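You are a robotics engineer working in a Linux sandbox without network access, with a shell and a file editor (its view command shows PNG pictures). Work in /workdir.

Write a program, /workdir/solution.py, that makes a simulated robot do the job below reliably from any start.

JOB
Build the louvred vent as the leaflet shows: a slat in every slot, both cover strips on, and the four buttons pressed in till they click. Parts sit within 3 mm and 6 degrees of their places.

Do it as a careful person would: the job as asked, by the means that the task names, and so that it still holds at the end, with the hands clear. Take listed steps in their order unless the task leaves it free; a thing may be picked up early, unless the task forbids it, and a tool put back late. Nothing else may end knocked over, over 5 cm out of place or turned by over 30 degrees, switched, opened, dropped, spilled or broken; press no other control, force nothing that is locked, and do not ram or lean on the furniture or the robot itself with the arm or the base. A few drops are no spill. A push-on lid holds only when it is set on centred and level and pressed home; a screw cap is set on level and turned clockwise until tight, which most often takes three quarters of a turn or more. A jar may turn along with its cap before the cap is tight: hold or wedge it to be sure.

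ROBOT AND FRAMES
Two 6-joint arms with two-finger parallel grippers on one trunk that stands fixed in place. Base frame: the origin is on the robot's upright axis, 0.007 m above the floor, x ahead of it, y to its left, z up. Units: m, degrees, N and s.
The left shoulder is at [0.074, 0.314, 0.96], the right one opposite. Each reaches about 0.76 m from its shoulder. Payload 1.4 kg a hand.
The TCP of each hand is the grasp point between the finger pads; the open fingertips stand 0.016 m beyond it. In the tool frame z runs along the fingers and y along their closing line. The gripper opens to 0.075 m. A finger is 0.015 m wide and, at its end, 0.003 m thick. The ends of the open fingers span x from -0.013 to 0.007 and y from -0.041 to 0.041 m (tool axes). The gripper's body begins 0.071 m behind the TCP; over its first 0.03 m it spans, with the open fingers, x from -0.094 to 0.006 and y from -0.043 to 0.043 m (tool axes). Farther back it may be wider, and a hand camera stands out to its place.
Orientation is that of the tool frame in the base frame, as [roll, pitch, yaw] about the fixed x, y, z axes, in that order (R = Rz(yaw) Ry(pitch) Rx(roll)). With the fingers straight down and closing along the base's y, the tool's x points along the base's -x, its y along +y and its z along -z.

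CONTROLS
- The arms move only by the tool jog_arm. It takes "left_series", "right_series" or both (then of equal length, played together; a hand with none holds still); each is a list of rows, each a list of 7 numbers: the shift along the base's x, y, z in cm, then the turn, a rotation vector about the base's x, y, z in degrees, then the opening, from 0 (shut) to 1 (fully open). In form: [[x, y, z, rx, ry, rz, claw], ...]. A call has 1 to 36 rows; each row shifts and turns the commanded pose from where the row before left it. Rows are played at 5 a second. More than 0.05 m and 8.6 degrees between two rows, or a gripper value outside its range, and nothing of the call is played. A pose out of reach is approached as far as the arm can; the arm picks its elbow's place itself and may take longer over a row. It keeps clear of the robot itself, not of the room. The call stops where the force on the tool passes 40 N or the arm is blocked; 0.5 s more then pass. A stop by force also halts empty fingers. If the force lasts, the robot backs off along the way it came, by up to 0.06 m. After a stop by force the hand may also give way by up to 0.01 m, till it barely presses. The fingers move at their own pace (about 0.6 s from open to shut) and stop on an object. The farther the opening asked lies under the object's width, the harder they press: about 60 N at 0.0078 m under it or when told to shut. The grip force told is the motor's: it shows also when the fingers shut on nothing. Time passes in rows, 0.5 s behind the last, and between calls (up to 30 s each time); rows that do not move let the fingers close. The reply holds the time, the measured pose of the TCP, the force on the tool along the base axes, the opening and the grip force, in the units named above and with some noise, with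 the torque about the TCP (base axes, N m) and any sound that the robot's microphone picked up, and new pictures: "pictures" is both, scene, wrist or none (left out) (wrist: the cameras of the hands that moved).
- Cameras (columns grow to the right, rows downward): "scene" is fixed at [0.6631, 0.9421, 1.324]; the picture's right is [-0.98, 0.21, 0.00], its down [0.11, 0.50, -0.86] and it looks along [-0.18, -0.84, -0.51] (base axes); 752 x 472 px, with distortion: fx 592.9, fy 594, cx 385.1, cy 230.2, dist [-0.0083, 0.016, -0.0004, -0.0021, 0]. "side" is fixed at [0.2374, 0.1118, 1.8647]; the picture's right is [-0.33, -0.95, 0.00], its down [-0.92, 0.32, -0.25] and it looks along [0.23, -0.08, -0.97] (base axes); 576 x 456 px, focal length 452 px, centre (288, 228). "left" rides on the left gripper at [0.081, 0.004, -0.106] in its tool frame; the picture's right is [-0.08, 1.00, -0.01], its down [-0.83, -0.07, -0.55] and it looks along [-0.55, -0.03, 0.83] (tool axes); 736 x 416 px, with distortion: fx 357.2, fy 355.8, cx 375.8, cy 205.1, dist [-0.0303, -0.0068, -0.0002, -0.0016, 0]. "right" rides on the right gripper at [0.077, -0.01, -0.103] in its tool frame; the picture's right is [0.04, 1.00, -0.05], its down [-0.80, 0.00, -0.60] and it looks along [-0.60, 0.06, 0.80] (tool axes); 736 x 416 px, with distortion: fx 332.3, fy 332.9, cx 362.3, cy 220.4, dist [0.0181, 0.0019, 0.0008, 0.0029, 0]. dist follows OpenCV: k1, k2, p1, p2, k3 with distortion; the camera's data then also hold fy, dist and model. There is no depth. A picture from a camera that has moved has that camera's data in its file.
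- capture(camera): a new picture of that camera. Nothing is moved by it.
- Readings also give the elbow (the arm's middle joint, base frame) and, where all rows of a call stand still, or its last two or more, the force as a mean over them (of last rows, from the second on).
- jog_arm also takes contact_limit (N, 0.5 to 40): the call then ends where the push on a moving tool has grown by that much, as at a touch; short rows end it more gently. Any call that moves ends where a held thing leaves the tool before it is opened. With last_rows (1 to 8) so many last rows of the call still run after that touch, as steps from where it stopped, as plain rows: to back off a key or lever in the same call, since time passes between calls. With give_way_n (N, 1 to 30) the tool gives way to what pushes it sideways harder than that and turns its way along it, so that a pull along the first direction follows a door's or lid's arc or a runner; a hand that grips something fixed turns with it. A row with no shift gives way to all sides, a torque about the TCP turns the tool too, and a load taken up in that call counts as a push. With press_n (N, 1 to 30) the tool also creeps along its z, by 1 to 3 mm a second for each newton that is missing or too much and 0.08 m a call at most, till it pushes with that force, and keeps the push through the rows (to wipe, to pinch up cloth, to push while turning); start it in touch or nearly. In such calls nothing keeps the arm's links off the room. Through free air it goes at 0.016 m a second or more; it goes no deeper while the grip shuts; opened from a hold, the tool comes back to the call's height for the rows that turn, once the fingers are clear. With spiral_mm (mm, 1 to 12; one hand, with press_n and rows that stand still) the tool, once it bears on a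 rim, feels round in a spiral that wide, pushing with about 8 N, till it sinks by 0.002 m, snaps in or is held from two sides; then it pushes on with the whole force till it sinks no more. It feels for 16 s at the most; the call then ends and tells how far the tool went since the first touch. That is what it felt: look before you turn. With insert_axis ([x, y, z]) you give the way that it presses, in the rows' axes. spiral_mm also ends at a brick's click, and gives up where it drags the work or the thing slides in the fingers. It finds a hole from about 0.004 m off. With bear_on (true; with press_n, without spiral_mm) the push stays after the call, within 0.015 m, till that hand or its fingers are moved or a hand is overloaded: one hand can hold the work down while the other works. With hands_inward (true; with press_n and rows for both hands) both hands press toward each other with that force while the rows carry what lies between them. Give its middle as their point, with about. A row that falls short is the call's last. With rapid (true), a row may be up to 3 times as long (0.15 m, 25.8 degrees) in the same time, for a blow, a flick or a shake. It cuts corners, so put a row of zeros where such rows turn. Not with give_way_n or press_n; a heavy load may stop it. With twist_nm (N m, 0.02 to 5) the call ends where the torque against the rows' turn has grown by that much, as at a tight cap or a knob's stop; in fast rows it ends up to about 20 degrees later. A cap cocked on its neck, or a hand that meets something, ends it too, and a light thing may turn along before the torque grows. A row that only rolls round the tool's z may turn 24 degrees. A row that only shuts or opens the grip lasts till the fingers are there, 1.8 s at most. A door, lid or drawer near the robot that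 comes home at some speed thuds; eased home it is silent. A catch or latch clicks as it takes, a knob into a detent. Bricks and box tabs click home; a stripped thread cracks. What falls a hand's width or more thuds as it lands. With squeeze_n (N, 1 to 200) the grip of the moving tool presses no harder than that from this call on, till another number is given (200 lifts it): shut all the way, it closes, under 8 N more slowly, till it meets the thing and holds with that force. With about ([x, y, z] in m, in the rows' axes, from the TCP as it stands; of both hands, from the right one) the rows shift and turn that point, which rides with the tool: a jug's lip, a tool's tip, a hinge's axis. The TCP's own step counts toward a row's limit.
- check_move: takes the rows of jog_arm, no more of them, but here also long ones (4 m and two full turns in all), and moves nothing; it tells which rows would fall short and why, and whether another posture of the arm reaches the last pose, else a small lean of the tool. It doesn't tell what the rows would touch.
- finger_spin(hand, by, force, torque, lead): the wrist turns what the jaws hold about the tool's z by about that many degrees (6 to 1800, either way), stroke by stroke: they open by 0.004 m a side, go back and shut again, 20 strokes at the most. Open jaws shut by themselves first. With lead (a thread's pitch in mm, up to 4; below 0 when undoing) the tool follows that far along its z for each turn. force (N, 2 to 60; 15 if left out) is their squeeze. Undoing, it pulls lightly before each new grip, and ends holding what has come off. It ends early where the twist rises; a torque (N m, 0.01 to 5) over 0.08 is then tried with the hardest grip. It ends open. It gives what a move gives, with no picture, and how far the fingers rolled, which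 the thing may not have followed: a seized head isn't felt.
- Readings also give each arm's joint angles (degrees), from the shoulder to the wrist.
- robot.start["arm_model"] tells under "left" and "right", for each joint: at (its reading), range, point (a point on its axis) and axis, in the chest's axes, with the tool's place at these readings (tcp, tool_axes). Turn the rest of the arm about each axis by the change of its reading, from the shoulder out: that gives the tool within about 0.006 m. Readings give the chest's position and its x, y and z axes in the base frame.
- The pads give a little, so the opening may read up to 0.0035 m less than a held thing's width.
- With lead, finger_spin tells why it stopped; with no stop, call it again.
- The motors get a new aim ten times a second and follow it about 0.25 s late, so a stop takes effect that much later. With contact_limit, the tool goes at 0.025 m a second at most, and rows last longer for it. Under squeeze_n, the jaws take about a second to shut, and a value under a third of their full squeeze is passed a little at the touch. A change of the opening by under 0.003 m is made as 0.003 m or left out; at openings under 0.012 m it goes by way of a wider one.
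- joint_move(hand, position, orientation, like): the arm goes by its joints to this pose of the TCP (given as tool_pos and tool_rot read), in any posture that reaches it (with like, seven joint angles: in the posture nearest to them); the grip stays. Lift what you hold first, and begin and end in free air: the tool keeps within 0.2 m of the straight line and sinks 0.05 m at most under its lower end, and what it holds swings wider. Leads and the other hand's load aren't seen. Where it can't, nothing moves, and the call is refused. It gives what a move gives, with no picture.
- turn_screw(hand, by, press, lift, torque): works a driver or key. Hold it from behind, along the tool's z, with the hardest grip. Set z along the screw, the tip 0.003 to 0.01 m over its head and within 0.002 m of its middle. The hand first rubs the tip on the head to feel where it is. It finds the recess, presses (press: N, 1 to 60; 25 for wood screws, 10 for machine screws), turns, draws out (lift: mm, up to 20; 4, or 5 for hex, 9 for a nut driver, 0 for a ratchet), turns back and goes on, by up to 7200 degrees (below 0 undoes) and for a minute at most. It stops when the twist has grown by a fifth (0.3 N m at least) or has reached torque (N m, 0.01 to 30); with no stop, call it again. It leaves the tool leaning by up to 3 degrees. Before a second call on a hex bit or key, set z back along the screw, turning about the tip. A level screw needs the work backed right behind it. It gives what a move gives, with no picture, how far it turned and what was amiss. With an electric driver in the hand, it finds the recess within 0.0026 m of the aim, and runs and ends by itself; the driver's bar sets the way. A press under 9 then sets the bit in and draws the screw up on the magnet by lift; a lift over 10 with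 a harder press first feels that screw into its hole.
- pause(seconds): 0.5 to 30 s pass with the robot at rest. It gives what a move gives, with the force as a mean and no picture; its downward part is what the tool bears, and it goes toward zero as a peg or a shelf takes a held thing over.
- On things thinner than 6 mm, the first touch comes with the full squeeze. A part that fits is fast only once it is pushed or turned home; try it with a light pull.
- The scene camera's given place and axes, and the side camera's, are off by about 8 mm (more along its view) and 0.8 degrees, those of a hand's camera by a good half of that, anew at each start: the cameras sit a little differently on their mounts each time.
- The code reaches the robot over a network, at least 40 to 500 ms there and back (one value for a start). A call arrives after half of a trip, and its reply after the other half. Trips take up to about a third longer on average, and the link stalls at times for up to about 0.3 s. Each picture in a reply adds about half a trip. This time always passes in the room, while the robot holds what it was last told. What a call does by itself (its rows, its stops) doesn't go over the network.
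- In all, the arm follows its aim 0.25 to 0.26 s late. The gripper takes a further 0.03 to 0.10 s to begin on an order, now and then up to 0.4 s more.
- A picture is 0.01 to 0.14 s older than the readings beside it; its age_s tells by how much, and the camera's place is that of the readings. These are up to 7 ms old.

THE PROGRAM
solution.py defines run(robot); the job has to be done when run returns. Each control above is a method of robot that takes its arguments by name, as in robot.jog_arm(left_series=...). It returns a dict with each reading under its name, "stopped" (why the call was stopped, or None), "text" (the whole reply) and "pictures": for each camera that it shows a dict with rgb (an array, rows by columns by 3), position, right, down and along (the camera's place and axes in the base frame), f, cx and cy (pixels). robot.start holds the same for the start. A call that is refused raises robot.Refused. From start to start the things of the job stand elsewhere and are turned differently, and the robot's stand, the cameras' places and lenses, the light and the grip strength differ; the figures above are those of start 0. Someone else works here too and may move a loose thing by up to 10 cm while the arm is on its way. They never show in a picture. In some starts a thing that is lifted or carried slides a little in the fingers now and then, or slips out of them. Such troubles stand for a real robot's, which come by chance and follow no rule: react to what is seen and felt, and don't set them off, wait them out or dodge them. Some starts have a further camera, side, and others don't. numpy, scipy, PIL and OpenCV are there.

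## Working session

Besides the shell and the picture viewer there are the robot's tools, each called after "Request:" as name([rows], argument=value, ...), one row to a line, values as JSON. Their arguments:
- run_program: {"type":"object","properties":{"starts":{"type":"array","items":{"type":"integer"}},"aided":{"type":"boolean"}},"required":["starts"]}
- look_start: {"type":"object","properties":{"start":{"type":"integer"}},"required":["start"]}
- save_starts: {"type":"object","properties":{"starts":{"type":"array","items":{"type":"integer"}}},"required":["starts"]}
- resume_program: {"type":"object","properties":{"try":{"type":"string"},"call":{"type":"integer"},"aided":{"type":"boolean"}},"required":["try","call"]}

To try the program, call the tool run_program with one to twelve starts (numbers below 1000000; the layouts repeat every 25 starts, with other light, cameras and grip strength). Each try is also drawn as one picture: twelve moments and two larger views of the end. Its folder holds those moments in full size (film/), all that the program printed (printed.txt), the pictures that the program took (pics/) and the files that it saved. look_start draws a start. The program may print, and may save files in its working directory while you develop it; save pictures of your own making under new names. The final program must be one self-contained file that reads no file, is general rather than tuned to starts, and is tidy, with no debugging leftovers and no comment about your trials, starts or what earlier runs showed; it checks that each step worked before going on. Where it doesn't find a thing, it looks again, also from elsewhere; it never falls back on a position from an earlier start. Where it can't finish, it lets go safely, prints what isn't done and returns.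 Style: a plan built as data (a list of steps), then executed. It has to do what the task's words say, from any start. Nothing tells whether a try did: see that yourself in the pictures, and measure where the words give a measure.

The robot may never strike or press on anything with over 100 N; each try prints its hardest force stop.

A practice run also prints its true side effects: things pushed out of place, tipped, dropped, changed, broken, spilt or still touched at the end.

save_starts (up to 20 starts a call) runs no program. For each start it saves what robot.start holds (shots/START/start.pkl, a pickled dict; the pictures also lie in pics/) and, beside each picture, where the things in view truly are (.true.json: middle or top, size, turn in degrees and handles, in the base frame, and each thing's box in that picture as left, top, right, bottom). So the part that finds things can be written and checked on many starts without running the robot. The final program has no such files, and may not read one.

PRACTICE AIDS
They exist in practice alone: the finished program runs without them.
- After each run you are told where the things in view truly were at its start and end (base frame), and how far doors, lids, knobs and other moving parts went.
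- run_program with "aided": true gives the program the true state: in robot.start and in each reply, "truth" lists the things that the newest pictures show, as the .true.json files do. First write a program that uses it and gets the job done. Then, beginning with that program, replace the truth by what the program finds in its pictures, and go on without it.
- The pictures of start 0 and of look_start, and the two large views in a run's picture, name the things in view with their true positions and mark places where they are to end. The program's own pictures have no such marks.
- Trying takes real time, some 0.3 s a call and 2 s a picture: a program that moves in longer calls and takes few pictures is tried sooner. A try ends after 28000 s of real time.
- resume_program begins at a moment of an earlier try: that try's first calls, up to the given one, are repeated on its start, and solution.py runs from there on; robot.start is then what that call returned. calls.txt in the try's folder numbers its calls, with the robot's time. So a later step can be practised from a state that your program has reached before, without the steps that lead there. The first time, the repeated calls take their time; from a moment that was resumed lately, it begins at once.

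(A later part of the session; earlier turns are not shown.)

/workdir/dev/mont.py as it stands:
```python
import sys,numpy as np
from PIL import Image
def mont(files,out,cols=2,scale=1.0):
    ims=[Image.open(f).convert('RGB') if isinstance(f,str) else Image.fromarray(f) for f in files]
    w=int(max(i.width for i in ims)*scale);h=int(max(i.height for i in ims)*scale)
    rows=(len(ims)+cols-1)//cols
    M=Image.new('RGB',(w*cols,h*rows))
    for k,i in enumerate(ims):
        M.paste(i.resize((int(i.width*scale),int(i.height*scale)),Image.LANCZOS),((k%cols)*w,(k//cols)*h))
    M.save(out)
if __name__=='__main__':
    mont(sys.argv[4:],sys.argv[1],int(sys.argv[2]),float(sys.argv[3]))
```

View /workdir/runs/030_start43/film.png

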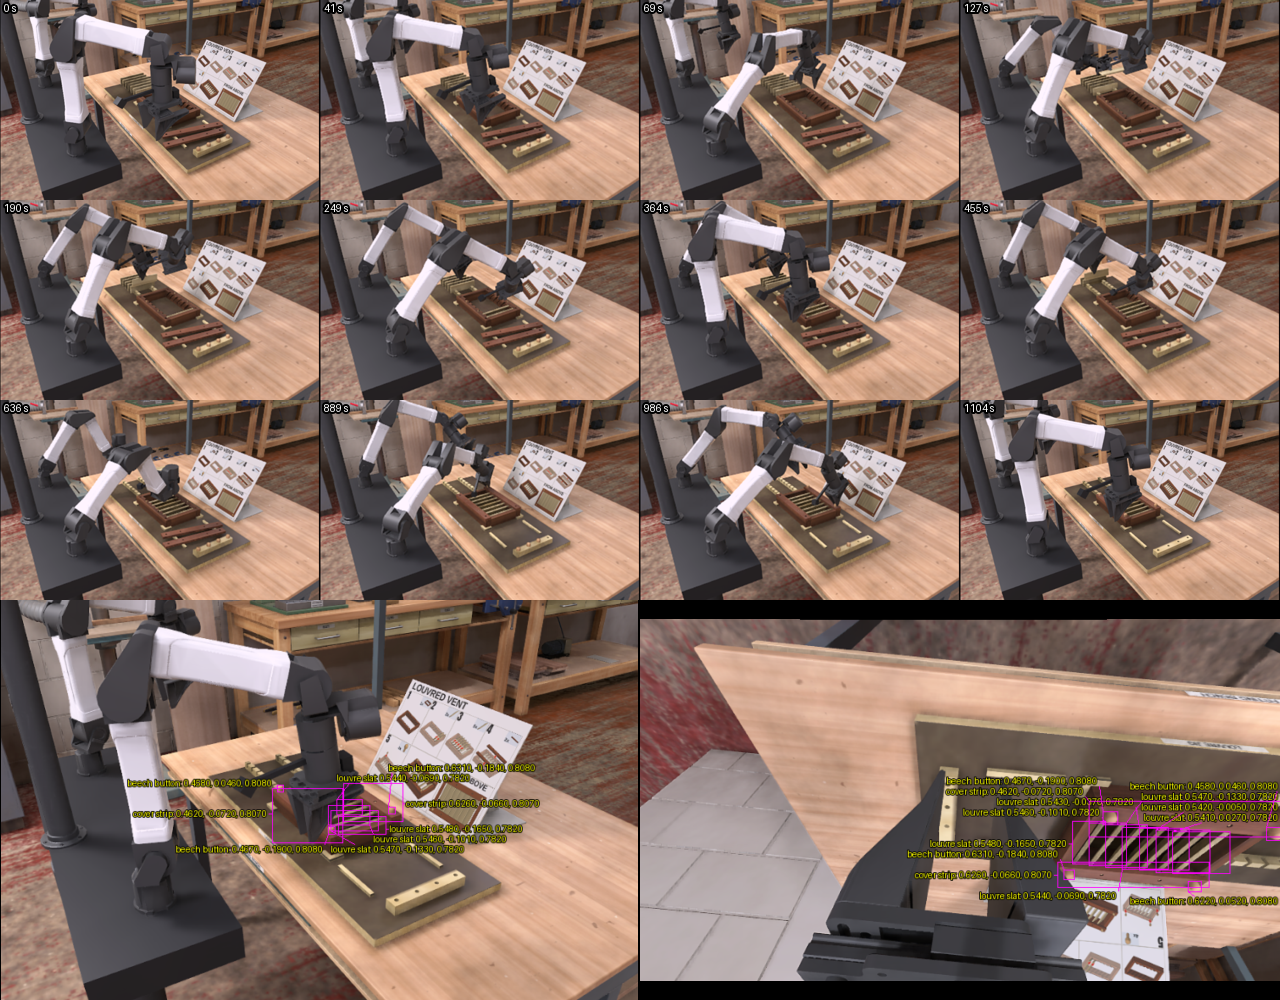

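```bash
cd /workdir; ls runs/030_start43 runs/030_start43/film; head -30 runs/030_start43/calls.txt
```

```text
runs/030_start43:
calls.txt
film
film.png
pics
printed.txt
solution.py

runs/030_start43/film:
00_0s.png
01_41s.png
02_69s.png
03_127s.png
04_190s.png
05_249s.png
06_364s.png
07_455s.png
08_636s.png
09_889s.png
10_986s.png
11_1104s.png
1 2.3 s jog_arm
2 3.3 s joint_move
3 6.8 s jog_arm
4 7.8 s joint_move
5 8.1 s capture
6 14.7 s jog_arm
7 14.9 s capture
8 18.6 s jog_arm
9 18.9 s capture
10 21.9 s jog_arm
11 22.2 s capture
12 27.9 s jog_arm
13 28.1 s capture
14 30.7 s jog_arm
15 31.0 s capture
16 34.5 s jog_arm
17 34.7 s capture
18 40.5 s jog_arm
19 43.7 s jog_arm
20 43.9 s capture
21 50.3 s jog_arm
22 50.5 s capture
23 54.0 s jog_arm
24 54.2 s capture
25 57.2 s jog_arm
26 57.5 s capture
27 63.3 s jog_arm
28 63.5 s capture
29 66.1 s jog_arm
30 66.3 s capture
```

```bash
cd /workdir && f=""; for s in 42 43 44 45 46 47 48 49 50 51 52 53; do f="$f $(ls runs/030_start$s/pics/*.png | tail -1)"; done; echo $f; python3 dev/mont.py /tmp/m.png 3 0.7 $f
```

```text
runs/030_start42/pics/474_right.png runs/030_start43/pics/521_right.png runs/030_start44/pics/463_right.png runs/030_start45/pics/508_right.png runs/030_start46/pics/468_right.png runs/030_start47/pics/457_right.png runs/030_start48/pics/440_right.png runs/030_start49/pics/480_right.png runs/030_start50/pics/478_right.png runs/030_start51/pics/475_right.png runs/030_start52/pics/442_right.png runs/030_start53/pics/501_right.png
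```

View /tmp/m.png

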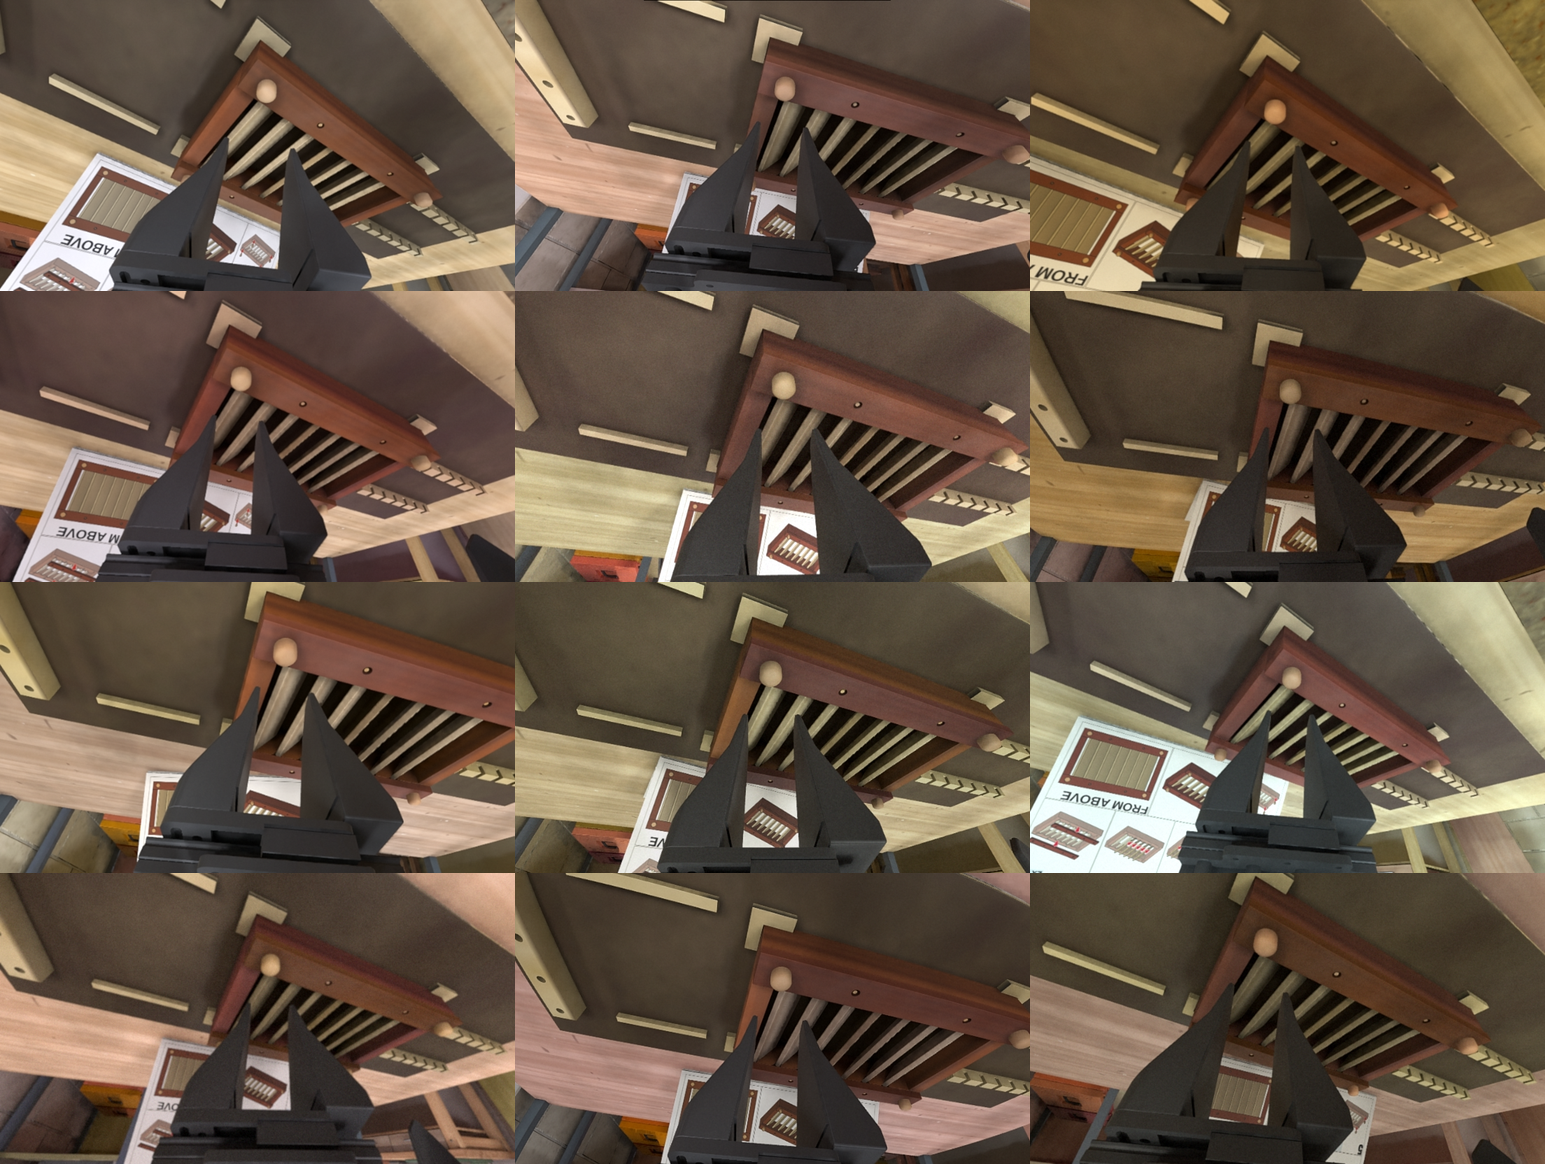

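```bash
cd /workdir && cat dev/src/k_buttons.py dev/src/z_plan.py
```

```text
# ---------------------------------------------------------------- buttons
# A button's own axes: z up along its stem, from the underside of its head.

GRIPPED_PUSHES = (3, 8, 12, 16)     # beyond these the pads slide on the head
FINGERTIP_PUSHES = (3, 9, 15, 19, 23, 26, 29)
RELAYS = BUTTON_PLACES[2:]     # both hands reach these holes
HALF_IN = 11.0     # at this height (mm) the hole guides the stem, and the catch is still out of reach
BUTTON_GAP = 0.028
BUTTON_DOUBT = spread(np.array([0.3, 0.3, 2.5]), 0.1)
HEAD_GRASPS = [grasp_with(FINGERTIP, (-1.5, 0, 2.5), pointing(0, pitch))
               for pitch in (12, 18, 24, 29, 33, 37, 40, 43, 46, 48)]
SIDE_GRASPS = [grasp_with((1.3, 0, 13), (0, 0, 3.5), pointing(0, pitch))
               for pitch in (46, 53, 40, 60, -33, -40, 80, -55, 100, -80, 120, -110, 150, -150)]


def in_hole(button, hole):
    return np.linalg.norm((button.place - hole)[:2, 3]) < 2 * MM and BUTTONS.apart(button.place, hole) < 12 * MM


def facing(cell, hand, button, place, grasp, margin, up=0.0):
    """A button's place, turned about its stem so that the hand can hold it so far (mm) above; None if it can't."""
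    ahead = unit((place[:3, 3] - cell.shoulder(hand)) * [1, 1, 0])

    def awkwardness(turned):
        _, closing, along = (turned @ grasp)[:3, :3].T
        return 2 * abs(closing[2]) + along @ (Z - ahead) + 9 * (closing @ np.cross(Z, ahead) < -0.4)

    spun = [place @ pose(rotation=rot(Z * spin * DEG)) for spin in range(0, 360, 10)]
    for turned in sorted(spun, key=awkwardness)[:8]:
        tool, hover = (pose(Z * height * MM) @ turned @ grasp for height in (up, 30))
        if cell.reaches(hand, tool, hover, margin=margin) and cell.has_room(tool, BUTTON_GAP, button):
            return turned


def fetch_button(cell, button, seat):
    """Lifts a button with the steepest grasp in which the hand also reaches its seat, or else a hole on the way."""
    upright = button.place[2, 2] > 0.9
    ways = [(hand, grasp, facing(cell, hand, button, button.place, grasp, 4 * DEG))
            for grasp, hand in itertools.product(HEAD_GRASPS if upright else SIDE_GRASPS, cell.hands)]
    ways = [way for way in ways if way[2] is not None]
    if not ways:
        button.pass_over()
    goals = list(itertools.product([seat] + cell.vacant(RELAYS), (22, 14, 8, 4)))
    if not any(in_hole(button, hole) for hole in RELAYS):
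        goals = goals[:2] + goals[4:] + goals[2:4]
    plans = ((hole, hand, grasp, place) for (hole, margin), (hand, grasp, place) in itertools.product(goals, ways)
             if facing(cell, hand, button, hole, grasp, margin * DEG, 0 if upright else HALF_IN / 2) is not None)
    button.goal, hand, grasp, button.place = next(plans, (None, *ways[0]))
    take(cell, hand, button, grasp, BUTTON_GAP, spread(0.4, 1) if upright else spread(1.2, 4), button.place[2, :3])


def set_button(cell, hand, seat):
    """Lowers the held button into the hole that is its goal, pushes it home if that is its seat, and lets go.

    If its stem lands on the rim, it is lifted and aimed anew.
    """
    button, hole = hand.part, hand.part.goal

    def stage(up):
        return pose(Z * up * MM) @ turned @ inv(hand.grip)

    def way():
        found = None if hole is None else facing(cell, hand, button, hole, inv(hand.grip), 0.0, HALF_IN / 2)
        if found is None:
            put_down(cell, hand)
            raise Setback("the button needs another grasp")
        return found

    turned = way()
    cell.park(cell.other(hand))
    cell.travel(hand, stage(30))
    cell.watch(cell.other(hand), hole[:3, 3] + np.outer((0.003, 0.012, 0.022), Z), 60, 20, 0.2)
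    for _ in range(5):
        cell.sight_held(hand)
        turned = way()
        cell.lead(hand, stage(BUTTON_STEM + 3))
        cell.settle(hand, stage(BUTTON_STEM + 3), 1.0 * MM, carry(hand.grip, [-Z * BUTTON_STEM * MM]), (1, 1, 0.4))
        heard = cell.clicks
        try:
            cell.lead(hand, stage(16), (stage(HALF_IN + 1), -Z * 0.5, hand.grip[:3, 3]), pace=0.08, rest=2)
            if button.place[2, 3] - hole[2, 3] > 15 * MM:
                continue
            if hole is seat and carry(inv(hand.grip), FINGER_END * MM)[:, 2].min() > 0:
                push_down(cell, hand, stage(1), hand.grip[:3, 3], GRIPPED_PUSHES)
            cell.relax(hand)
            cell.release(hand, 0.012)
        finally:
            button.clicked = cell.clicks > heard
            if button.clicked and hand.part:
                cell.release(hand, 0.012)
            rise = hole[2, 3] + 0.03 - button.place[2, 3] if hand.part else 0.045
            cell.shift(hand, Z * rise / 2, Z * rise / 2)
        return check_seat(cell, cell.hands, button, hole, BUTTON_DOUBT)
    raise Setback("the button did not enter its hole")


def fit_button(cell, seat):
    button = next_loose(cell, BUTTONS, seat)
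    for _ in range(3):
        if cell.holder() or not (button.clicked or in_hole(button, seat)):
            if not cell.holder():
                fetch_button(cell, button, seat)
            set_button(cell, cell.holder(), seat)
    if in_hole(button, seat) and not button.clicked:
        heard = cell.clicks
        try:
            hand = press_on(cell, seat[:3, 3] + Z * (BUTTON_TOP + 2) * MM, FINGERTIP_PUSHES)
        finally:
            button.clicked = cell.clicks > heard
        check_seat(cell, [hand], button, seat, BUTTON_DOUBT)
    button.seat = next((hole for hole in BUTTON_PLACES if button.clicked and in_hole(button, hole)), None)
    if button.seat is None:
        button.clicked = False
        raise Setback("the button has not clicked home")
    button.place = button.seat


# ---------------------------------------------------------------- the plan

def clear_hands(cell):
    if cell.holder():
        put_down(cell, cell.holder())
    for hand in cell.hands:
        cell.park(hand)


Step = collections.namedtuple("Step", "name action seat")

PLAN = [
    Step("find the jig", survey, None),
    Step("find the strips", find_lost, None),
    *(Step(f"slat {k}", fit_slat, seat) for k, seat in enumerate(SLOT_PLACES, 1)),
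    *(Step(f"cover strip {k}", fit_strip, seat) for k, seat in enumerate(STRIP_PLACES, 1)),
    *(Step(f"button {k}", fit_button, seat) for k, seat in enumerate(BUTTON_PLACES, 1)),
    Step("clear the hands", clear_hands, None),
]
TRIES = 7


def carry_out(cell, plan):
    """Works on the first step that isn't done, again and again; gives the steps that are left."""
    done, tries = set(), collections.Counter()
    while True:
        left = [step for step in plan if not (step.name in done if step.seat is None else cell.filled(step.seat))]
        if not left or tries[left[0].name] == TRIES:
            return left
        name, action, seat = left[0]
        cell.setbacks = tries[name]
        tries[name] += 1
        try:
            action(cell) if seat is None else action(cell, seat)
            done.add(name)
        except (Setback, cell.robot.Refused, ValueError, IndexError, cv2.error) as trouble:
            print(f"{name}: {trouble}")


def run(robot):
    cell = Cell(robot)
    left = carry_out(cell, PLAN[:-1]) + carry_out(cell, PLAN[-1:])
    print("Not done: " + ", ".join(step.name for step in left) if left else "The vent is built.")
```

Request:
run_program(starts=[1004,20005,331006,4507,77008,910009,1235,56011,8012,640013,3039,120015], aided=false)

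```text
start 1004: the program ran to its end; ended at 1007 s after 409 calls; force stops 0; side effects: none; picture: runs/031_start1004/film.png
truly, at the start (base frame, m): louvre slat middle [0.565, 0.384, 0.775], turned 88.0 degrees; louvre slat middle [0.564, 0.352, 0.775], turned 88.0 degrees; louvre slat middle [0.563, 0.32, 0.775], turned 88.0 degrees; louvre slat middle [0.562, 0.288, 0.775], turned 88.0 degrees; louvre slat middle [0.561, 0.256, 0.775], turned 88.0 degrees; louvre slat middle [0.56, 0.224, 0.775], turned 88.0 degrees; louvre slat middle [0.559, 0.192, 0.775], turned 88.0 degrees; cover strip middle [0.514, -0.187, 0.761], turned -168.0 degrees; cover strip middle [0.545, -0.266, 0.761], turned -177.0 degrees; beech button middle [0.458, -0.339, 0.767], turned -58.0 degrees; beech button middle [0.508, -0.341, 0.767], turned 73.0 degrees; beech button middle [0.558, -0.342, 0.767], turned -1.0 degrees; beech button middle [0.608, -0.344, 0.767], turned -94.0 degrees
truly, at the end (base frame, m): louvre slat middle [0.556, 0.106, 0.77], turned -92.0 degrees; louvre slat middle [0.555, 0.074, 0.77], turned -92.0 degrees; louvre slat middle [0.554, 0.042, 0.77], turned -92.0 degrees; louvre slat middle [0.553, 0.01, 0.77], turned -92.0 degrees; louvre slat middle [0.552, -0.022, 0.77], turned -92.0 degrees; louvre slat middle [0.551, -0.054, 0.77], turned -92.0 degrees; louvre slat middle [0.551, -0.086, 0.77], turned -92.0 degrees; cover strip middle [0.635, 0.008, 0.795], turned -92.0 degrees; cover strip middle [0.471, 0.012, 0.795], turned -92.0 degrees; beech button middle [0.475, 0.131, 0.796], turned -8.0 degrees; beech button middle [0.468, -0.105, 0.796], turned 105.0 degrees; beech button middle [0.632, -0.11, 0.796],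 turned 19.0 degrees; beech button middle [0.639, 0.125, 0.796], turned -45.0 degrees
The vent is built.

start 20005: the program ran to its end; ended at 970 s after 457 calls; force stops 0; side effects: none; picture: runs/031_start20005/film.png
truly, at the start (base frame, m): louvre slat middle [0.565, 0.356, 0.78], turned 90.0 degrees; louvre slat middle [0.565, 0.324, 0.78], turned 90.0 degrees; louvre slat middle [0.565, 0.292, 0.78], turned 90.0 degrees; louvre slat middle [0.565, 0.26, 0.78], turned 90.0 degrees; louvre slat middle [0.565, 0.228, 0.78], turned 90.0 degrees; louvre slat middle [0.565, 0.196, 0.78], turned 90.0 degrees; louvre slat middle [0.565, 0.164, 0.78], turned 90.0 degrees; cover strip middle [0.542, -0.225, 0.766], turned -167.0 degrees; cover strip middle [0.566, -0.295, 0.766], turned -173.0 degrees; beech button middle [0.48, -0.37, 0.772], turned -174.0 degrees; beech button middle [0.53, -0.37, 0.772], turned -72.0 degrees; beech button middle [0.58, -0.37, 0.772], turned 54.0 degrees; beech button middle [0.63, -0.37, 0.772], turned 19.0 degrees
truly, at the end (base frame, m): louvre slat middle [0.565, 0.078, 0.775], turned -90.0 degrees; louvre slat middle [0.565, 0.046, 0.775], turned -90.0 degrees; louvre slat middle [0.565, 0.014, 0.775], turned -90.0 degrees; louvre slat middle [0.565, -0.018, 0.775], turned -90.0 degrees; louvre slat middle [0.565, -0.05, 0.775], turned -90.0 degrees; louvre slat middle [0.565, -0.082, 0.775], turned -90.0 degrees; louvre slat middle [0.565, -0.114, 0.775], turned -90.0 degrees; cover strip middle [0.647, -0.017, 0.8], turned -90.0 degrees; cover strip middle [0.483, -0.018, 0.8], turned -90.0 degrees; beech button middle [0.483, 0.1, 0.802], turned -128.0 degrees; beech button middle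 [0.483, -0.136, 0.802], turned -39.0 degrees; beech button middle [0.647, -0.136, 0.802], turned 81.0 degrees; beech button middle [0.647, 0.1, 0.802], turned 79.0 degrees
cover strip 2: a strip slipped out of the right hand
cover strip 2: a strip slipped out of the right hand
The vent is built.

start 331006: the program ran to its end; ended at 914 s after 423 calls; force stops 0; side effects: none; picture: runs/031_start331006/film.png
truly, at the start (base frame, m): louvre slat middle [0.565, 0.389, 0.781], turned 88.0 degrees; louvre slat middle [0.564, 0.357, 0.781], turned 88.0 degrees; louvre slat middle [0.563, 0.325, 0.781], turned 88.0 degrees; louvre slat middle [0.562, 0.293, 0.781], turned 88.0 degrees; louvre slat middle [0.56, 0.261, 0.781], turned 88.0 degrees; louvre slat middle [0.559, 0.229, 0.781], turned 88.0 degrees; louvre slat middle [0.558, 0.197, 0.781], turned 88.0 degrees; cover strip middle [0.535, -0.179, 0.767], turned -175.0 degrees; cover strip middle [0.533, -0.267, 0.767], turned 176.0 degrees; beech button middle [0.452, -0.333, 0.773], turned -94.0 degrees; beech button middle [0.502, -0.335, 0.773], turned -47.0 degrees; beech button middle [0.552, -0.337, 0.773], turned -158.0 degrees; beech button middle [0.602, -0.339, 0.773], turned -97.0 degrees
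truly, at the end (base frame, m): louvre slat middle [0.554, 0.11, 0.776], turned -92.0 degrees; louvre slat middle [0.553, 0.078, 0.776], turned -92.0 degrees; louvre slat middle [0.552, 0.046, 0.776], turned -92.0 degrees; louvre slat middle [0.55, 0.015, 0.776], turned -92.0 degrees; louvre slat middle [0.549, -0.017, 0.776], turned -92.0 degrees; louvre slat middle [0.548, -0.049, 0.776], turned -92.0 degrees; louvre slat middle [0.547, -0.081, 0.776], turned -92.0 degrees; cover strip middle [0.632, 0.011, 0.801], turned -92.0 degrees; cover strip middle [0.468, 0.018, 0.801], turned -92.0 degrees; beech button middle [0.473, 0.136, 0.802], turned -44.0 degrees; beech button middle [0.464, -0.1, 0.802], turned -17.0 degrees; beech button middle [0.628, -0.106, 0.802], turned -138.0 degrees; beech button middle [0.637, 0.129, 0.802], turned -36.0 degrees
The vent is built.

start 4507: the program ran to its end; ended at 1161 s after 465 calls; force stops 0; side effects: none; picture: runs/031_start4507/film.png
truly, at the start (base frame, m): louvre slat middle [0.545, 0.312, 0.777], turned 93.0 degrees; louvre slat middle [0.546, 0.28, 0.777], turned 93.0 degrees; louvre slat middle [0.548, 0.248, 0.777], turned 93.0 degrees; louvre slat middle [0.55, 0.216, 0.777], turned -86.0 degrees; louvre slat middle [0.552, 0.184, 0.777], turned 93.0 degrees; louvre slat middle [0.554, 0.152, 0.777], turned 93.0 degrees; louvre slat middle [0.556, 0.12, 0.777], turned -87.0 degrees; cover strip middle [0.583, -0.263, 0.763], turned -168.0 degrees; cover strip middle [0.579, -0.348, 0.763], turned -171.0 degrees; beech button middle [0.504, -0.418, 0.77], turned 15.0 degrees; beech button middle [0.554, -0.415, 0.77], turned 113.0 degrees; beech button middle [0.604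, -0.412, 0.77], turned 172.0 degrees; beech button middle [0.654, -0.409, 0.77], turned 76.0 degrees
truly, at the end (base frame, m): louvre slat middle [0.562, 0.034, 0.773], turned -87.0 degrees; louvre slat middle [0.564, 0.002, 0.773], turned -87.0 degrees; louvre slat middle [0.566, -0.03, 0.773], turned -87.0 degrees; louvre slat middle [0.568, -0.062, 0.773], turned 93.0 degrees; louvre slat middle [0.569, -0.094, 0.773], turned -87.0 degrees; louvre slat middle [0.571, -0.125, 0.773], turned -87.0 degrees; louvre slat middle [0.574, -0.157, 0.773], turned 93.0 degrees; cover strip middle [0.65, -0.056, 0.797], turned -87.0 degrees; cover strip middle [0.485, -0.067, 0.797], turned -87.0 degrees; beech button middle [0.479, 0.051, 0.799], turned 76.0 degrees; beech button middle [0.493, -0.184, 0.799], turned 139.0 degrees; beech button middle [0.656, -0.174, 0.799], turned -155.0 degrees; beech button middle [0.642, 0.061, 0.799], turned 131.0 degrees
The vent is built.

start 77008: the program ran to its end; ended at 1112 s after 447 calls; force stops 0; side effects: none; picture: runs/031_start77008/film.png
truly, at the start (base frame, m): louvre slat middle [0.53, 0.374, 0.768], turned 94.0 degrees; louvre slat middle [0.532, 0.342, 0.768], turned 94.0 degrees; louvre slat middle [0.534, 0.31, 0.768], turned 94.0 degrees; louvre slat middle [0.537, 0.278, 0.768], turned 94.0 degrees; louvre slat middle [0.539, 0.247, 0.768], turned 94.0 degrees; louvre slat middle [0.541, 0.215, 0.768], turned 94.0 degrees; louvre slat middle [0.543, 0.183, 0.768], turned 94.0 degrees; cover strip middle [0.549, -0.209, 0.754], turned -164.0 degrees; cover strip middle [0.569, -0.283, 0.754], turned -166.0 degrees; beech button middle [0.494, -0.356, 0.761], turned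 54.0 degrees; beech button middle [0.544, -0.352, 0.761], turned -100.0 degrees; beech button middle [0.594, -0.349, 0.761], turned 33.0 degrees; beech button middle [0.643, -0.346, 0.761], turned -89.0 degrees
truly, at the end (base frame, m): louvre slat middle [0.548, 0.097, 0.764], turned -86.0 degrees; louvre slat middle [0.551, 0.065, 0.764], turned -86.0 degrees; louvre slat middle [0.553, 0.033, 0.764], turned -86.0 degrees; louvre slat middle [0.555, 0.001, 0.764], turned -86.0 degrees; louvre slat middle [0.558, -0.031, 0.764], turned -86.0 degrees; louvre slat middle [0.559, -0.063, 0.764], turned -86.0 degrees; louvre slat middle [0.562, -0.095, 0.764], turned -86.0 degrees; cover strip middle [0.637, 0.007, 0.788], turned -86.0 degrees; cover strip middle [0.473, -0.005, 0.788], turned -86.0 degrees; beech button middle [0.465, 0.113, 0.79], turned 103.0 degrees; beech button middle [0.481, -0.122, 0.79], turned -72.0 degrees; beech button middle [0.645, -0.111, 0.79], turned 49.0 degrees; beech button middle [0.629, 0.124, 0.79], turned -27.0 degrees
cover strip 1: a strip slipped out of the right hand
button 1: a button slipped out of the right hand
The vent is built.

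start 910009: the program ran to its end; ended at 983 s after 434 calls; force stops 0; side effects: none; picture: runs/031_start910009/film.png
truly, at the start (base frame, m): louvre slat middle [0.527, 0.328, 0.78], turned 95.0 degrees; louvre slat middle [0.53, 0.296, 0.78], turned 95.0 degrees; louvre slat middle [0.533, 0.264, 0.78], turned 95.0 degrees; louvre slat middle [0.536, 0.232, 0.78], turned 95.0 degrees; louvre slat middle [0.539, 0.2, 0.78], turned 95.0 degrees; louvre slat middle [0.542, 0.168, 0.78], turned 95.0 degrees; louvre slat middle [0.545, 0.136, 0.78], turned 95.0 degrees; cover strip middle [0.552, -0.258, 0.766], turned -176.0 degrees; cover strip middle [0.58, -0.331, 0.766], turned -162.0 degrees; beech button middle [0.51, -0.403, 0.772], turned -7.0 degrees; beech button middle [0.56, -0.398, 0.772], turned -158.0 degrees; beech button middle [0.61, -0.394, 0.772], turned -13.0 degrees; beech button middle [0.66, -0.389, 0.772], turned -142.0 degrees
truly, at the end (base frame, m): louvre slat middle [0.552, 0.051, 0.775], turned -85.0 degrees; louvre slat middle [0.555, 0.019, 0.775], turned -85.0 degrees; louvre slat middle [0.558, -0.013, 0.775], turned -85.0 degrees; louvre slat middle [0.561, -0.045, 0.775], turned -85.0 degrees; louvre slat middle [0.564, -0.077, 0.775], turned -85.0 degrees; louvre slat middle [0.567, -0.109, 0.775], turned -85.0 degrees; louvre slat middle [0.57, -0.14, 0.775], turned -85.0 degrees; cover strip middle [0.643, -0.037, 0.8], turned -85.0 degrees; cover strip middle [0.48, -0.053, 0.8], turned -85.0 degrees; beech button middle [0.469, 0.065, 0.801], turned 56.0 degrees; beech button middle [0.491, -0.17, 0.801], turned -128.0 degrees; beech button middle [0.654, -0.154, 0.801], turned 20.0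 degrees; beech button middle [0.632, 0.081, 0.801], turned -82.0 degrees
The vent is built.

start 1235: the program ran to its end; ended at 861 s after 390 calls; force stops 0; side effects: none; picture: runs/031_start1235/film.png
truly, at the start (base frame, m): louvre slat middle [0.563, 0.245, 0.773], turned 89.0 degrees; louvre slat middle [0.562, 0.213, 0.773], turned 89.0 degrees; louvre slat middle [0.561, 0.181, 0.773], turned 89.0 degrees; louvre slat middle [0.56, 0.149, 0.773], turned 89.0 degrees; louvre slat middle [0.559, 0.117, 0.773], turned 89.0 degrees; louvre slat middle [0.559, 0.085, 0.773], turned 89.0 degrees; louvre slat middle [0.558, 0.053, 0.773], turned 89.0 degrees; cover strip middle [0.541, -0.323, 0.759], turned 170.0 degrees; cover strip middle [0.55, -0.399, 0.759], turned 175.0 degrees; beech button middle [0.459, -0.479, 0.765], turned 86.0 degrees; beech button middle [0.509, -0.48, 0.765], turned -12.0 degrees; beech button middle [0.559, -0.481, 0.765], turned 64.0 degrees; beech button middle [0.609, -0.483, 0.765], turned 35.0 degrees; louvre frame middle [0.553, -0.129, 0.771], turned -91.0 degrees; louvre jig board middle [0.543, -0.129, 0.747], turned -91.0 degrees
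truly, at the end (base frame, m): louvre slat middle [0.555, -0.034, 0.768], turned -91.0 degrees; louvre slat middle [0.554, -0.066, 0.768], turned -91.0 degrees; louvre slat middle [0.554, -0.098, 0.768], turned -91.0 degrees; louvre slat middle [0.553, -0.13, 0.768], turned -91.0 degrees; louvre slat middle [0.552, -0.162, 0.768], turned -91.0 degrees; louvre slat middle [0.552, -0.194, 0.768], turned -91.0 degrees; louvre slat middle [0.55, -0.225, 0.768], turned -91.0 degrees; cover strip middle [0.635, -0.131, 0.793], turned -91.0 degrees; cover strip middle [0.471, -0.127, 0.793], turned -92.0 degrees; beech button middle [0.474, -0.009, 0.795], turned 143.0 degrees; beech button middle [0.468, -0.245, 0.795], turned 19.0 degrees; beech button middle [0.632, -0.249, 0.795], turned 92.0 degrees; beech button middle [0.638, -0.013, 0.795], turned 85.0 degrees; louvre frame middle [0.553, -0.129, 0.771], turned -91.0 degrees; louvre jig board middle [0.543, -0.129, 0.747], turned -91.0 degrees
The vent is built.

start 56011: the program ran to its end; ended at 1023 s after 449 calls; force stops 0; side effects: none; picture: runs/031_start56011/film.png
truly, at the start (base frame, m): louvre slat middle [0.544, 0.342, 0.773], turned 96.0 degrees; louvre slat middle [0.548, 0.31, 0.773], turned 96.0 degrees; louvre slat middle [0.551, 0.278, 0.773], turned 96.0 degrees; louvre slat middle [0.554, 0.246, 0.773], turned 96.0 degrees; louvre slat middle [0.557, 0.214, 0.773], turned 96.0 degrees; louvre slat middle [0.56, 0.182, 0.773], turned 96.0 degrees; louvre slat middle [0.563, 0.151, 0.773], turned 96.0 degrees; cover strip middle [0.573, -0.238, 0.759], turned -178.0 degrees; cover strip middle [0.588, -0.29, 0.759], turned 4.0 degrees; beech button middle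 [0.531, -0.389, 0.766], turned -141.0 degrees; beech button middle [0.581, -0.384, 0.766], turned 176.0 degrees; beech button middle [0.631, -0.379, 0.766], turned 16.0 degrees; beech button middle [0.68, -0.374, 0.766], turned -74.0 degrees
truly, at the end (base frame, m): louvre slat middle [0.572, 0.065, 0.769], turned -84.0 degrees; louvre slat middle [0.575, 0.033, 0.769], turned -84.0 degrees; louvre slat middle [0.578, 0.001, 0.769], turned -84.0 degrees; louvre slat middle [0.581, -0.031, 0.769], turned -84.0 degrees; louvre slat middle [0.584, -0.062, 0.769], turned -84.0 degrees; louvre slat middle [0.587, -0.094, 0.769], turned -84.0 degrees; louvre slat middle [0.591, -0.126, 0.769], turned -84.0 degrees; cover strip middle [0.663, -0.022, 0.794], turned -84.0 degrees; cover strip middle [0.499, -0.038, 0.794], turned 96.0 degrees; beech button middle [0.488, 0.079, 0.795], turned -81.0 degrees; beech button middle [0.511, -0.156, 0.795], turned -164.0 degrees; beech button middle [0.674, -0.14, 0.795], turned 35.0 degrees; beech button middle [0.651, 0.095, 0.795], turned -15.0 degrees
The vent is built.

start 8012: the program ran to its end; ended at 1045 s after 442 calls; force stops 0; side effects: none; picture: runs/031_start8012/film.png
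truly, at the start (base frame, m): louvre slat middle [0.558, 0.41, 0.777], turned 93.0 degrees; louvre slat middle [0.56, 0.378, 0.777], turned 93.0 degrees; louvre slat middle [0.562, 0.346, 0.777], turned 93.0 degrees; louvre slat middle [0.563, 0.314, 0.777], turned 93.0 degrees; louvre slat middle [0.565, 0.282, 0.777], turned 93.0 degrees; louvre slat middle [0.567, 0.25, 0.777], turned 93.0 degrees; louvre slat middle [0.569, 0.218, 0.777], turned 93.0 degrees; cover strip middle [0.567, -0.167, 0.763], turned 2.0 degrees; cover strip middle [0.575, -0.229, 0.763], turned -176.0 degrees; beech button middle [0.512, -0.32, 0.77], turned -163.0 degrees; beech button middle [0.562, -0.317, 0.77], turned 42.0 degrees; beech button middle [0.612, -0.314, 0.77], turned 24.0 degrees; beech button middle [0.662, -0.312, 0.77], turned 159.0 degrees
truly, at the end (base frame, m): louvre slat middle [0.573, 0.132, 0.773], turned -87.0 degrees; louvre slat middle [0.575, 0.1, 0.773], turned -87.0 degrees; louvre slat middle [0.577, 0.068, 0.773], turned -87.0 degrees; louvre slat middle [0.578, 0.036, 0.773], turned -87.0 degrees; louvre slat middle [0.58, 0.004, 0.773], turned -87.0 degrees; louvre slat middle [0.582, -0.028, 0.773], turned -87.0 degrees; louvre slat middle [0.584, -0.06, 0.773], turned -87.0 degrees; cover strip middle [0.66, 0.04, 0.798], turned 93.0 degrees; cover strip middle [0.496, 0.032, 0.798], turned -87.0 degrees; beech button middle [0.49, 0.15, 0.799], turned -112.0 degrees; beech button middle [0.503, -0.086, 0.799], turned 72.0 degrees; beech button middle [0.666, -0.077, 0.799], turned 42.0 degrees; beech button middle [0.654, 0.158, 0.799], turned -163.0 degrees
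The vent is built.

start 640013: the program ran to its end; ended at 1214 s after 519 calls; force stops 0; side effects: none; picture: runs/031_start640013/film.png
truly, at the start (base frame, m): louvre slat middle [0.565, 0.386, 0.782], turned 88.0 degrees; louvre slat middle [0.564, 0.354, 0.782], turned 88.0 degrees; louvre slat middle [0.563, 0.322, 0.782], turned -92.0 degrees; louvre slat middle [0.561, 0.29, 0.782], turned 88.0 degrees; louvre slat middle [0.56, 0.258, 0.782], turned 88.0 degrees; louvre slat middle [0.558, 0.226, 0.782], turned 88.0 degrees; louvre slat middle [0.557, 0.194, 0.782], turned 88.0 degrees; cover strip middle [0.547, -0.181, 0.768], turned -171.0 degrees; cover strip middle [0.524, -0.264, 0.768], turned 180.0 degrees; beech button middle [0.449, -0.336, 0.774], turned -56.0 degrees; beech button middle [0.499, -0.338, 0.774], turned 29.0 degrees; beech button middle [0.549, -0.34, 0.774], turned 121.0 degrees; beech button middle [0.599, -0.342, 0.774], turned -160.0 degrees; louvre frame middle [0.549, 0.012, 0.78], turned -92.0 degrees; louvre jig board middle [0.539, 0.013, 0.756], turned -92.0 degrees
truly, at the end (base frame, m): louvre slat middle [0.553, 0.108, 0.777], turned -92.0 degrees; louvre slat middle [0.552, 0.076, 0.777], turned -92.0 degrees; louvre slat middle [0.551, 0.044, 0.777], turned 88.0 degrees; louvre slat middle [0.549, 0.012, 0.777], turned -92.0 degrees; louvre slat middle [0.548, -0.02, 0.777], turned -92.0 degrees; louvre slat middle [0.547, -0.052, 0.777], turned -92.0 degrees; louvre slat middle [0.545, -0.084, 0.777], turned -92.0 degrees; cover strip middle [0.631, 0.009, 0.802], turned -92.0 degrees; cover strip middle [0.467, 0.015, 0.802], turned -92.0 degrees; beech button middle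 [0.472, 0.133, 0.803], turned -8.0 degrees; beech button middle [0.463, -0.102, 0.803], turned 59.0 degrees; beech button middle [0.626, -0.109, 0.803], turned 143.0 degrees; beech button middle [0.636, 0.127, 0.803], turned -96.0 degrees
slat 2: the slat is not home
slat 2: the slat is not home
slat 5: a slat slipped out of the left hand
The vent is built.

start 3039: the program ran to its end; ended at 1034 s after 422 calls; force stops 0; side effects: none; picture: runs/031_start3039/film.png
truly, at the start (base frame, m): louvre slat middle [0.562, 0.331, 0.78], turned 88.0 degrees; louvre slat middle [0.561, 0.299, 0.78], turned 88.0 degrees; louvre slat middle [0.56, 0.267, 0.78], turned 88.0 degrees; louvre slat middle [0.559, 0.235, 0.78], turned 88.0 degrees; louvre slat middle [0.558, 0.203, 0.78], turned 88.0 degrees; louvre slat middle [0.557, 0.171, 0.78], turned 88.0 degrees; louvre slat middle [0.556, 0.139, 0.78], turned 88.0 degrees; cover strip middle [0.541, -0.232, 0.766], turned 165.0 degrees; cover strip middle [0.521, -0.325, 0.766], turned 7.0 degrees; beech button middle [0.452, -0.392, 0.773], turned -7.0 degrees; beech button middle [0.502, -0.393, 0.773], turned -136.0 degrees; beech button middle [0.552, -0.395, 0.773], turned 32.0 degrees; beech button middle [0.602, -0.397, 0.773], turned -135.0 degrees; louvre frame middle [0.549, -0.043, 0.778], turned -92.0 degrees; louvre jig board middle [0.539, -0.042, 0.755], turned -92.0 degrees
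truly, at the end (base frame, m): louvre slat middle [0.553, 0.053, 0.775], turned -92.0 degrees; louvre slat middle [0.552, 0.021, 0.775], turned -92.0 degrees; louvre slat middle [0.55, -0.011, 0.775], turned -92.0 degrees; louvre slat middle [0.549, -0.043, 0.775], turned -92.0 degrees; louvre slat middle [0.548, -0.075, 0.775], turned -92.0 degrees; louvre slat middle [0.547, -0.107, 0.775], turned -92.0 degrees; louvre slat middle [0.546, -0.139, 0.775], turned -92.0 degrees; cover strip middle [0.631, -0.045, 0.8], turned -92.0 degrees; cover strip middle [0.467, -0.04, 0.8], turned 88.0 degrees; beech button middle [0.471, 0.078, 0.802], turned 44.0 degrees; beech button middle [0.463, -0.158, 0.802], turned -106.0 degrees; beech button middle [0.627, -0.163, 0.802], turned 62.0 degrees; beech button middle [0.635, 0.072, 0.802], turned -73.0 degrees
The vent is built.

start 120015: the program ran to its end; ended at 948 s after 423 calls; force stops 0; side effects: none; picture: runs/031_start120015/film.png
truly, at the start (base frame, m): louvre slat middle [0.572, 0.313, 0.781], turned 89.0 degrees; louvre slat middle [0.572, 0.281, 0.781], turned 89.0 degrees; louvre slat middle [0.571, 0.249, 0.781], turned 89.0 degrees; louvre slat middle [0.571, 0.217, 0.781], turned 89.0 degrees; louvre slat middle [0.571, 0.185, 0.781], turned 89.0 degrees; louvre slat middle [0.57, 0.153, 0.781], turned 89.0 degrees; louvre slat middle [0.57, 0.121, 0.781], turned 89.0 degrees; cover strip middle [0.538, -0.259, 0.767], turned -170.0 degrees; cover strip middle [0.55, -0.353, 0.767], turned -176.0 degrees; beech button middle [0.48, -0.413, 0.774], turned 24.0 degrees; beech button middle [0.53, -0.413, 0.774], turned 126.0 degrees; beech button middle [0.58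, -0.414, 0.774], turned 121.0 degrees; beech button middle [0.63, -0.414, 0.774], turned 157.0 degrees
truly, at the end (base frame, m): louvre slat middle [0.569, 0.034, 0.777], turned -90.0 degrees; louvre slat middle [0.569, 0.002, 0.777], turned -90.0 degrees; louvre slat middle [0.569, -0.03, 0.777], turned -90.0 degrees; louvre slat middle [0.569, -0.062, 0.777], turned -90.0 degrees; louvre slat middle [0.568, -0.094, 0.777], turned -90.0 degrees; louvre slat middle [0.568, -0.126, 0.777], turned -90.0 degrees; louvre slat middle [0.568, -0.158, 0.777], turned -90.0 degrees; cover strip middle [0.651, -0.062, 0.802], turned -91.0 degrees; cover strip middle [0.486, -0.061, 0.802], turned -91.0 degrees; beech button middle [0.488, 0.057, 0.803], turned 73.0 degrees; beech button middle [0.486, -0.179, 0.803], turned 156.0 degrees; beech button middle [0.65, -0.18, 0.803], turned 137.0 degrees; beech button middle [0.652, 0.056, 0.803], turned -143.0 degrees
The vent is built.
```

```bash
cd /workdir; cat dev/src/h_take.py dev/src/h_survey.py
```

```text
# ---------------------------------------------------------------- finding, taking and pressing parts

LOOKOUTS = np.array([(x, y, 20) for x in (-70, 70) for y in (-340, -190, 0, 190, 340)]) * MM
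FREE_SPOTS = np.array([(-10, -205, 8), (-10, -270, 8)] + [(-135, y, 0) for y in range(-300, 301, 100)]) * MM


def grasp_with(on_tool, on_part, turn):
    """The tool's pose on a part, turned so, that brings a point of the tool to a point of the part (mm)."""
    return pose((on_part - turn @ on_tool) * MM, turn)


def sweep(cell, spot, wide):
    """Views of a spot from several sides, by the hand on that side; the wider, the farther off."""
    hand = cell.left if spot[1] > 0.05 else cell.right
    marks = spot + wide * np.array([(x, y, 0) for x in (-0.11, -0.03, 0.05) for y in (-0.05, 0.05)])
    cell.park(cell.other(hand))
    views = []
    for yaw, pitch in ((0, 0), (75, 10), (-50, 10)):
        cell.watch(hand, marks, yaw, pitch, 0.16 + 0.12 * wide)
        views.append(cell.look(hand))
        views[-1].covariance = spread(0.5, 0.1)
    return views


def recognise(cell, part, views):
    """Searches the views for a part. Its place is known again if it explains edges that nothing else does."""
    search, last, found = Search(views, cell.bodies(), part), part.place, []
    sockets = sorted(cell.vacant(part.kind.seats + part.kind.stores), key=lambda place: part.kind.apart(place, last))
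    without = Fit(views, cell.bodies(), (3,))
    plain = without.evidence()
    shift, turn = part.kind.vagueness
    sockets = [(place, spread(shift, 1), 0.6) for place in sockets]
    anywhere = [(place, spread(shift, turn), 0.63) for place in search.guesses()]
    for part.place, part.covariance, needed in sockets[:1] + anywhere + sockets[1:3]:
        without.put(without.places)
        fit = best_fit(views, cell.bodies() + [part], (20, 10, 5, 3), 3, plenty=0.65)
        gain, (count, share) = fit.evidence() - plain, fit.support(part)
        tinted = 0.05 * np.clip(search.score(part.place), -2, 2)
        if gain > 2 + 0.07 * count and share + tinted > needed - 0.02 * cell.setbacks:
            found.append((gain, part.place))
            if share > 0.76:
                break
    part.known, part.covariance = bool(found), None
    part.place = max(found, key=lambda entry: entry[0], default=(0, last))[1]


def find_lost(cell):
    """Looks for all parts whose places are unknown: where they were last, then all over the board."""
    views = []
    for part in [part for part in cell.parts if not part.known]:
        last = np.clip(part.place[:3, 3], (-0.1, -0.38, 0.02), (0.08, 0.36, 0.02))
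        if views:
            recognise(cell, part, views[-6:])
        for spot in [last] + sorted(LOOKOUTS, key=lambda spot: np.linalg.norm(spot - last)):
            if not part.known:
                views += sweep(cell, spot, 1.0)
                recognise(cell, part, views[-6:])
        if part.known and part.kind is BUTTONS and part.place[2, 2] < 0.9:
            part.known = False
            recognise(cell, part, sweep(cell, part.place[:3, 3], 0.15))
        if not part.known:
            raise Setback(f"a {part.kind.name} is not to be seen")


def next_loose(cell, kind, seat):
    """The part to fit next: the one in hand, unless its grip has failed too often, else one near and on top."""
    hand = cell.holder()
    if hand:
        hand.failures += 1
        if hand.part.kind is kind and hand.failures < 3:
            return hand.part
        put_down(cell, hand)
    find_lost(cell)
    loose = [part for part in cell.parts if part.kind is kind and part.seat is None]
    return min(loose, key=lambda p: (p.passed_over, np.linalg.norm((p.place - seat)[:3, 3]) - 10 * p.place[2, 3]))


def take(cell, hand, part, grasp, gap, doubt, out=Z):
    """Looks at a part from close by, grips it and draws it out along one of its own axes."""
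    if cell.crowded(hand, part.place @ grasp, 0.12):
        cell.park(cell.other(hand))
    expected = part.place
    cell.travel(hand, expected @ pose(out * 0.045) @ grasp, gap)
    part.known = cell.sight([hand], part, doubt, needed=0.49 - 0.02 * cell.setbacks)
    if not part.known or part.kind.apart(part.place, expected) > 0.012:
        raise Setback(f"a {part.kind.name} is not where it was")
    tool, way = part.place @ grasp, part.place[:3, :3] @ out
    try:
        cell.lead(hand, pose(way * 0.025) @ tool, tool, pace=0.3)
        cell.settle(hand, tool, 1.6 * MM, tries=4)
        cell.grip(hand, part)
    finally:
        cell.shift(hand, way * 0.022, way * 0.022, Z * 0.01)


def put_down(cell, hand):
    """Lets go of the held part low over the board, where it falls the least and is easily taken again."""
    part, choices = hand.part, []
    cell.park(cell.other(hand))
    obstacles = cell.obstacles(hand)
    for spot, yaw, pitch in itertools.product(FREE_SPOTS, range(-90, 121, 30), range(-40, 60, 5)):
        turn = pointing(-yaw * hand.side, pitch) @ hand.grip[:3, :3]
        height = 0.001 - (part.shape.feelers @ turn[2]).min()
        cost = np.ptp(part.shape.feelers @ turn[2]) + 0.1 * spot[0] + 0.01 * abs(spot[1]) + 0.01 * abs(turn[0, 2])
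        choices.append((cost, pose(spot + Z * height, turn) @ inv(hand.grip)))
    for _, tool in sorted(choices, key=lambda entry: entry[0]):
        if clearance(cell.moving(hand, tool, hand.width + 0.012), obstacles) > -0.001 and cell.reaches(hand, tool):
            break
    else:
        raise Setback(f"there is no place to put the {part.kind.name} down")
    cell.travel(hand, pose(Z * 0.03) @ tool)
    cell.lead(hand, tool)
    part.known = False
    cell.release(hand, 0.012)
    cell.shift(hand, Z * 0.02, Z * 0.04)


def check_seat(cell, hands, part, seat, doubt):
    """Looks for a part that was let go: in its seat, and where it was left."""
    left, part.place = part.place, seat
    if not cell.sight(hands, part, doubt, left):
        part.known = False
        raise Setback(f"the {part.kind.name} is not in its place")


def press_on(cell, point, forces):
    """Pushes straight down on a point with shut fingertips, harder and harder; gives the hand that did it."""
    for pitch, hand in itertools.product(range(10, 50, 4), cell.hands):
        reach = point - cell.shoulder(hand)
        tool = grasp_with(FINGERTIP, point / MM, pointing(np.arctan2(reach[1], reach[0]) / DEG, pitch))
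        if cell.reaches(hand, tool, pose(Z * 0.03) @ tool):
            break
    else:
        raise Setback("no hand reaches the place to press on")
    cell.park(cell.other(hand))
    cell.travel(hand, pose(Z * 0.03) @ tool, gap=0.0)
    cell.look(hand)
    try:
        cell.lead(hand, pose(Z * 0.003) @ tool)
        cell.settle(hand, pose(Z * 0.003) @ tool, 0.9 * MM, [FINGERTIP * MM], (1, 1, 0.4))
        push_down(cell, hand, tool, FINGERTIP * MM, forces)
    finally:
        cell.shift(hand, Z * 0.04)
    cell.set_gap(hand, 0.04)
    return hand


def push_down(cell, hand, tool, point, forces):
    """Pushes down with one force after another until a click is heard, then eases off."""
    heard = cell.clicks
    for force in forces:
        cell.lead(hand, (tool, -Z * force, point), pace=0.3, rest=3)
        if cell.clicks > heard:
            break
    cell.lead(hand, tool, pace=0.4)


# ---------------------------------------------------------------- finding the jig

STRETCHED = np.radians([60, 33, 66, 90, 0])


def sight_jig(cell, hand):
    """Finds the jig in an overview, knowing nothing of its place."""
    for x, y, yaw in ((0.37, 0.17, -10), (0.36, 0.08, 0), (0.35, 0.24, -25), (0.4, 0.0, -15)):
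        cell.go_by_readings(hand, pose((x, y * hand.side, 0.97), pointing(yaw * hand.side, 5)))
        view = cell.view(hand)
        view.screens = gripper(inv(hand.camera_on_tool()), hand.gap)
        view.place = told = cell.calibration.jig @ view.place
        view.covariance, found = spread(15, 3), []
        for guess in guess_jig(view):
            view.place = inv(guess) @ told
            fit = best_fit([view], cell.bodies(), (32, 24, 8, 4), 2)
            count, share = fit.support()
            found.append((share * min(1, count / 600), view.place, fit.uncertainty(view)))
        support, view.place, covariance = max(found, key=lambda entry: entry[0])
        if support > 0.5:
            cell.calibration.add(hand, view.place, covariance)
            hand.palette.learn(view, cell.bodies())
            return
    raise Setback(f"the {hand.name} camera doesn't show the jig")


def survey(cell):
    """Finds the jig with each hand, then looks at it from several sides to learn the arms' errors."""
    for hand in (cell.left, cell.right):
        cell.park(cell.other(hand))
        if not cell.calibration.knows(hand):
            sight_jig(cell, hand)
        for y, yaw, pitch, distance in ((0.12, 15, 10, 0.3), (0.03, 60, 20, 0.27), (0.02, 90, 30, 0.22),
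                                        (0.24, -15, 15, 0.24), (0.15, 0, 30, 0.22)):
            cell.watch(hand, [(0, y * hand.side, 0.05)], yaw, pitch, distance)
            cell.look(hand)
        heading = hand.posture_toward(cell.calibration.jig[:3, 3])[0]
        cell.travel(hand, cell.calibration.tool(hand, np.r_[heading, STRETCHED]))
        cell.look(hand)
```

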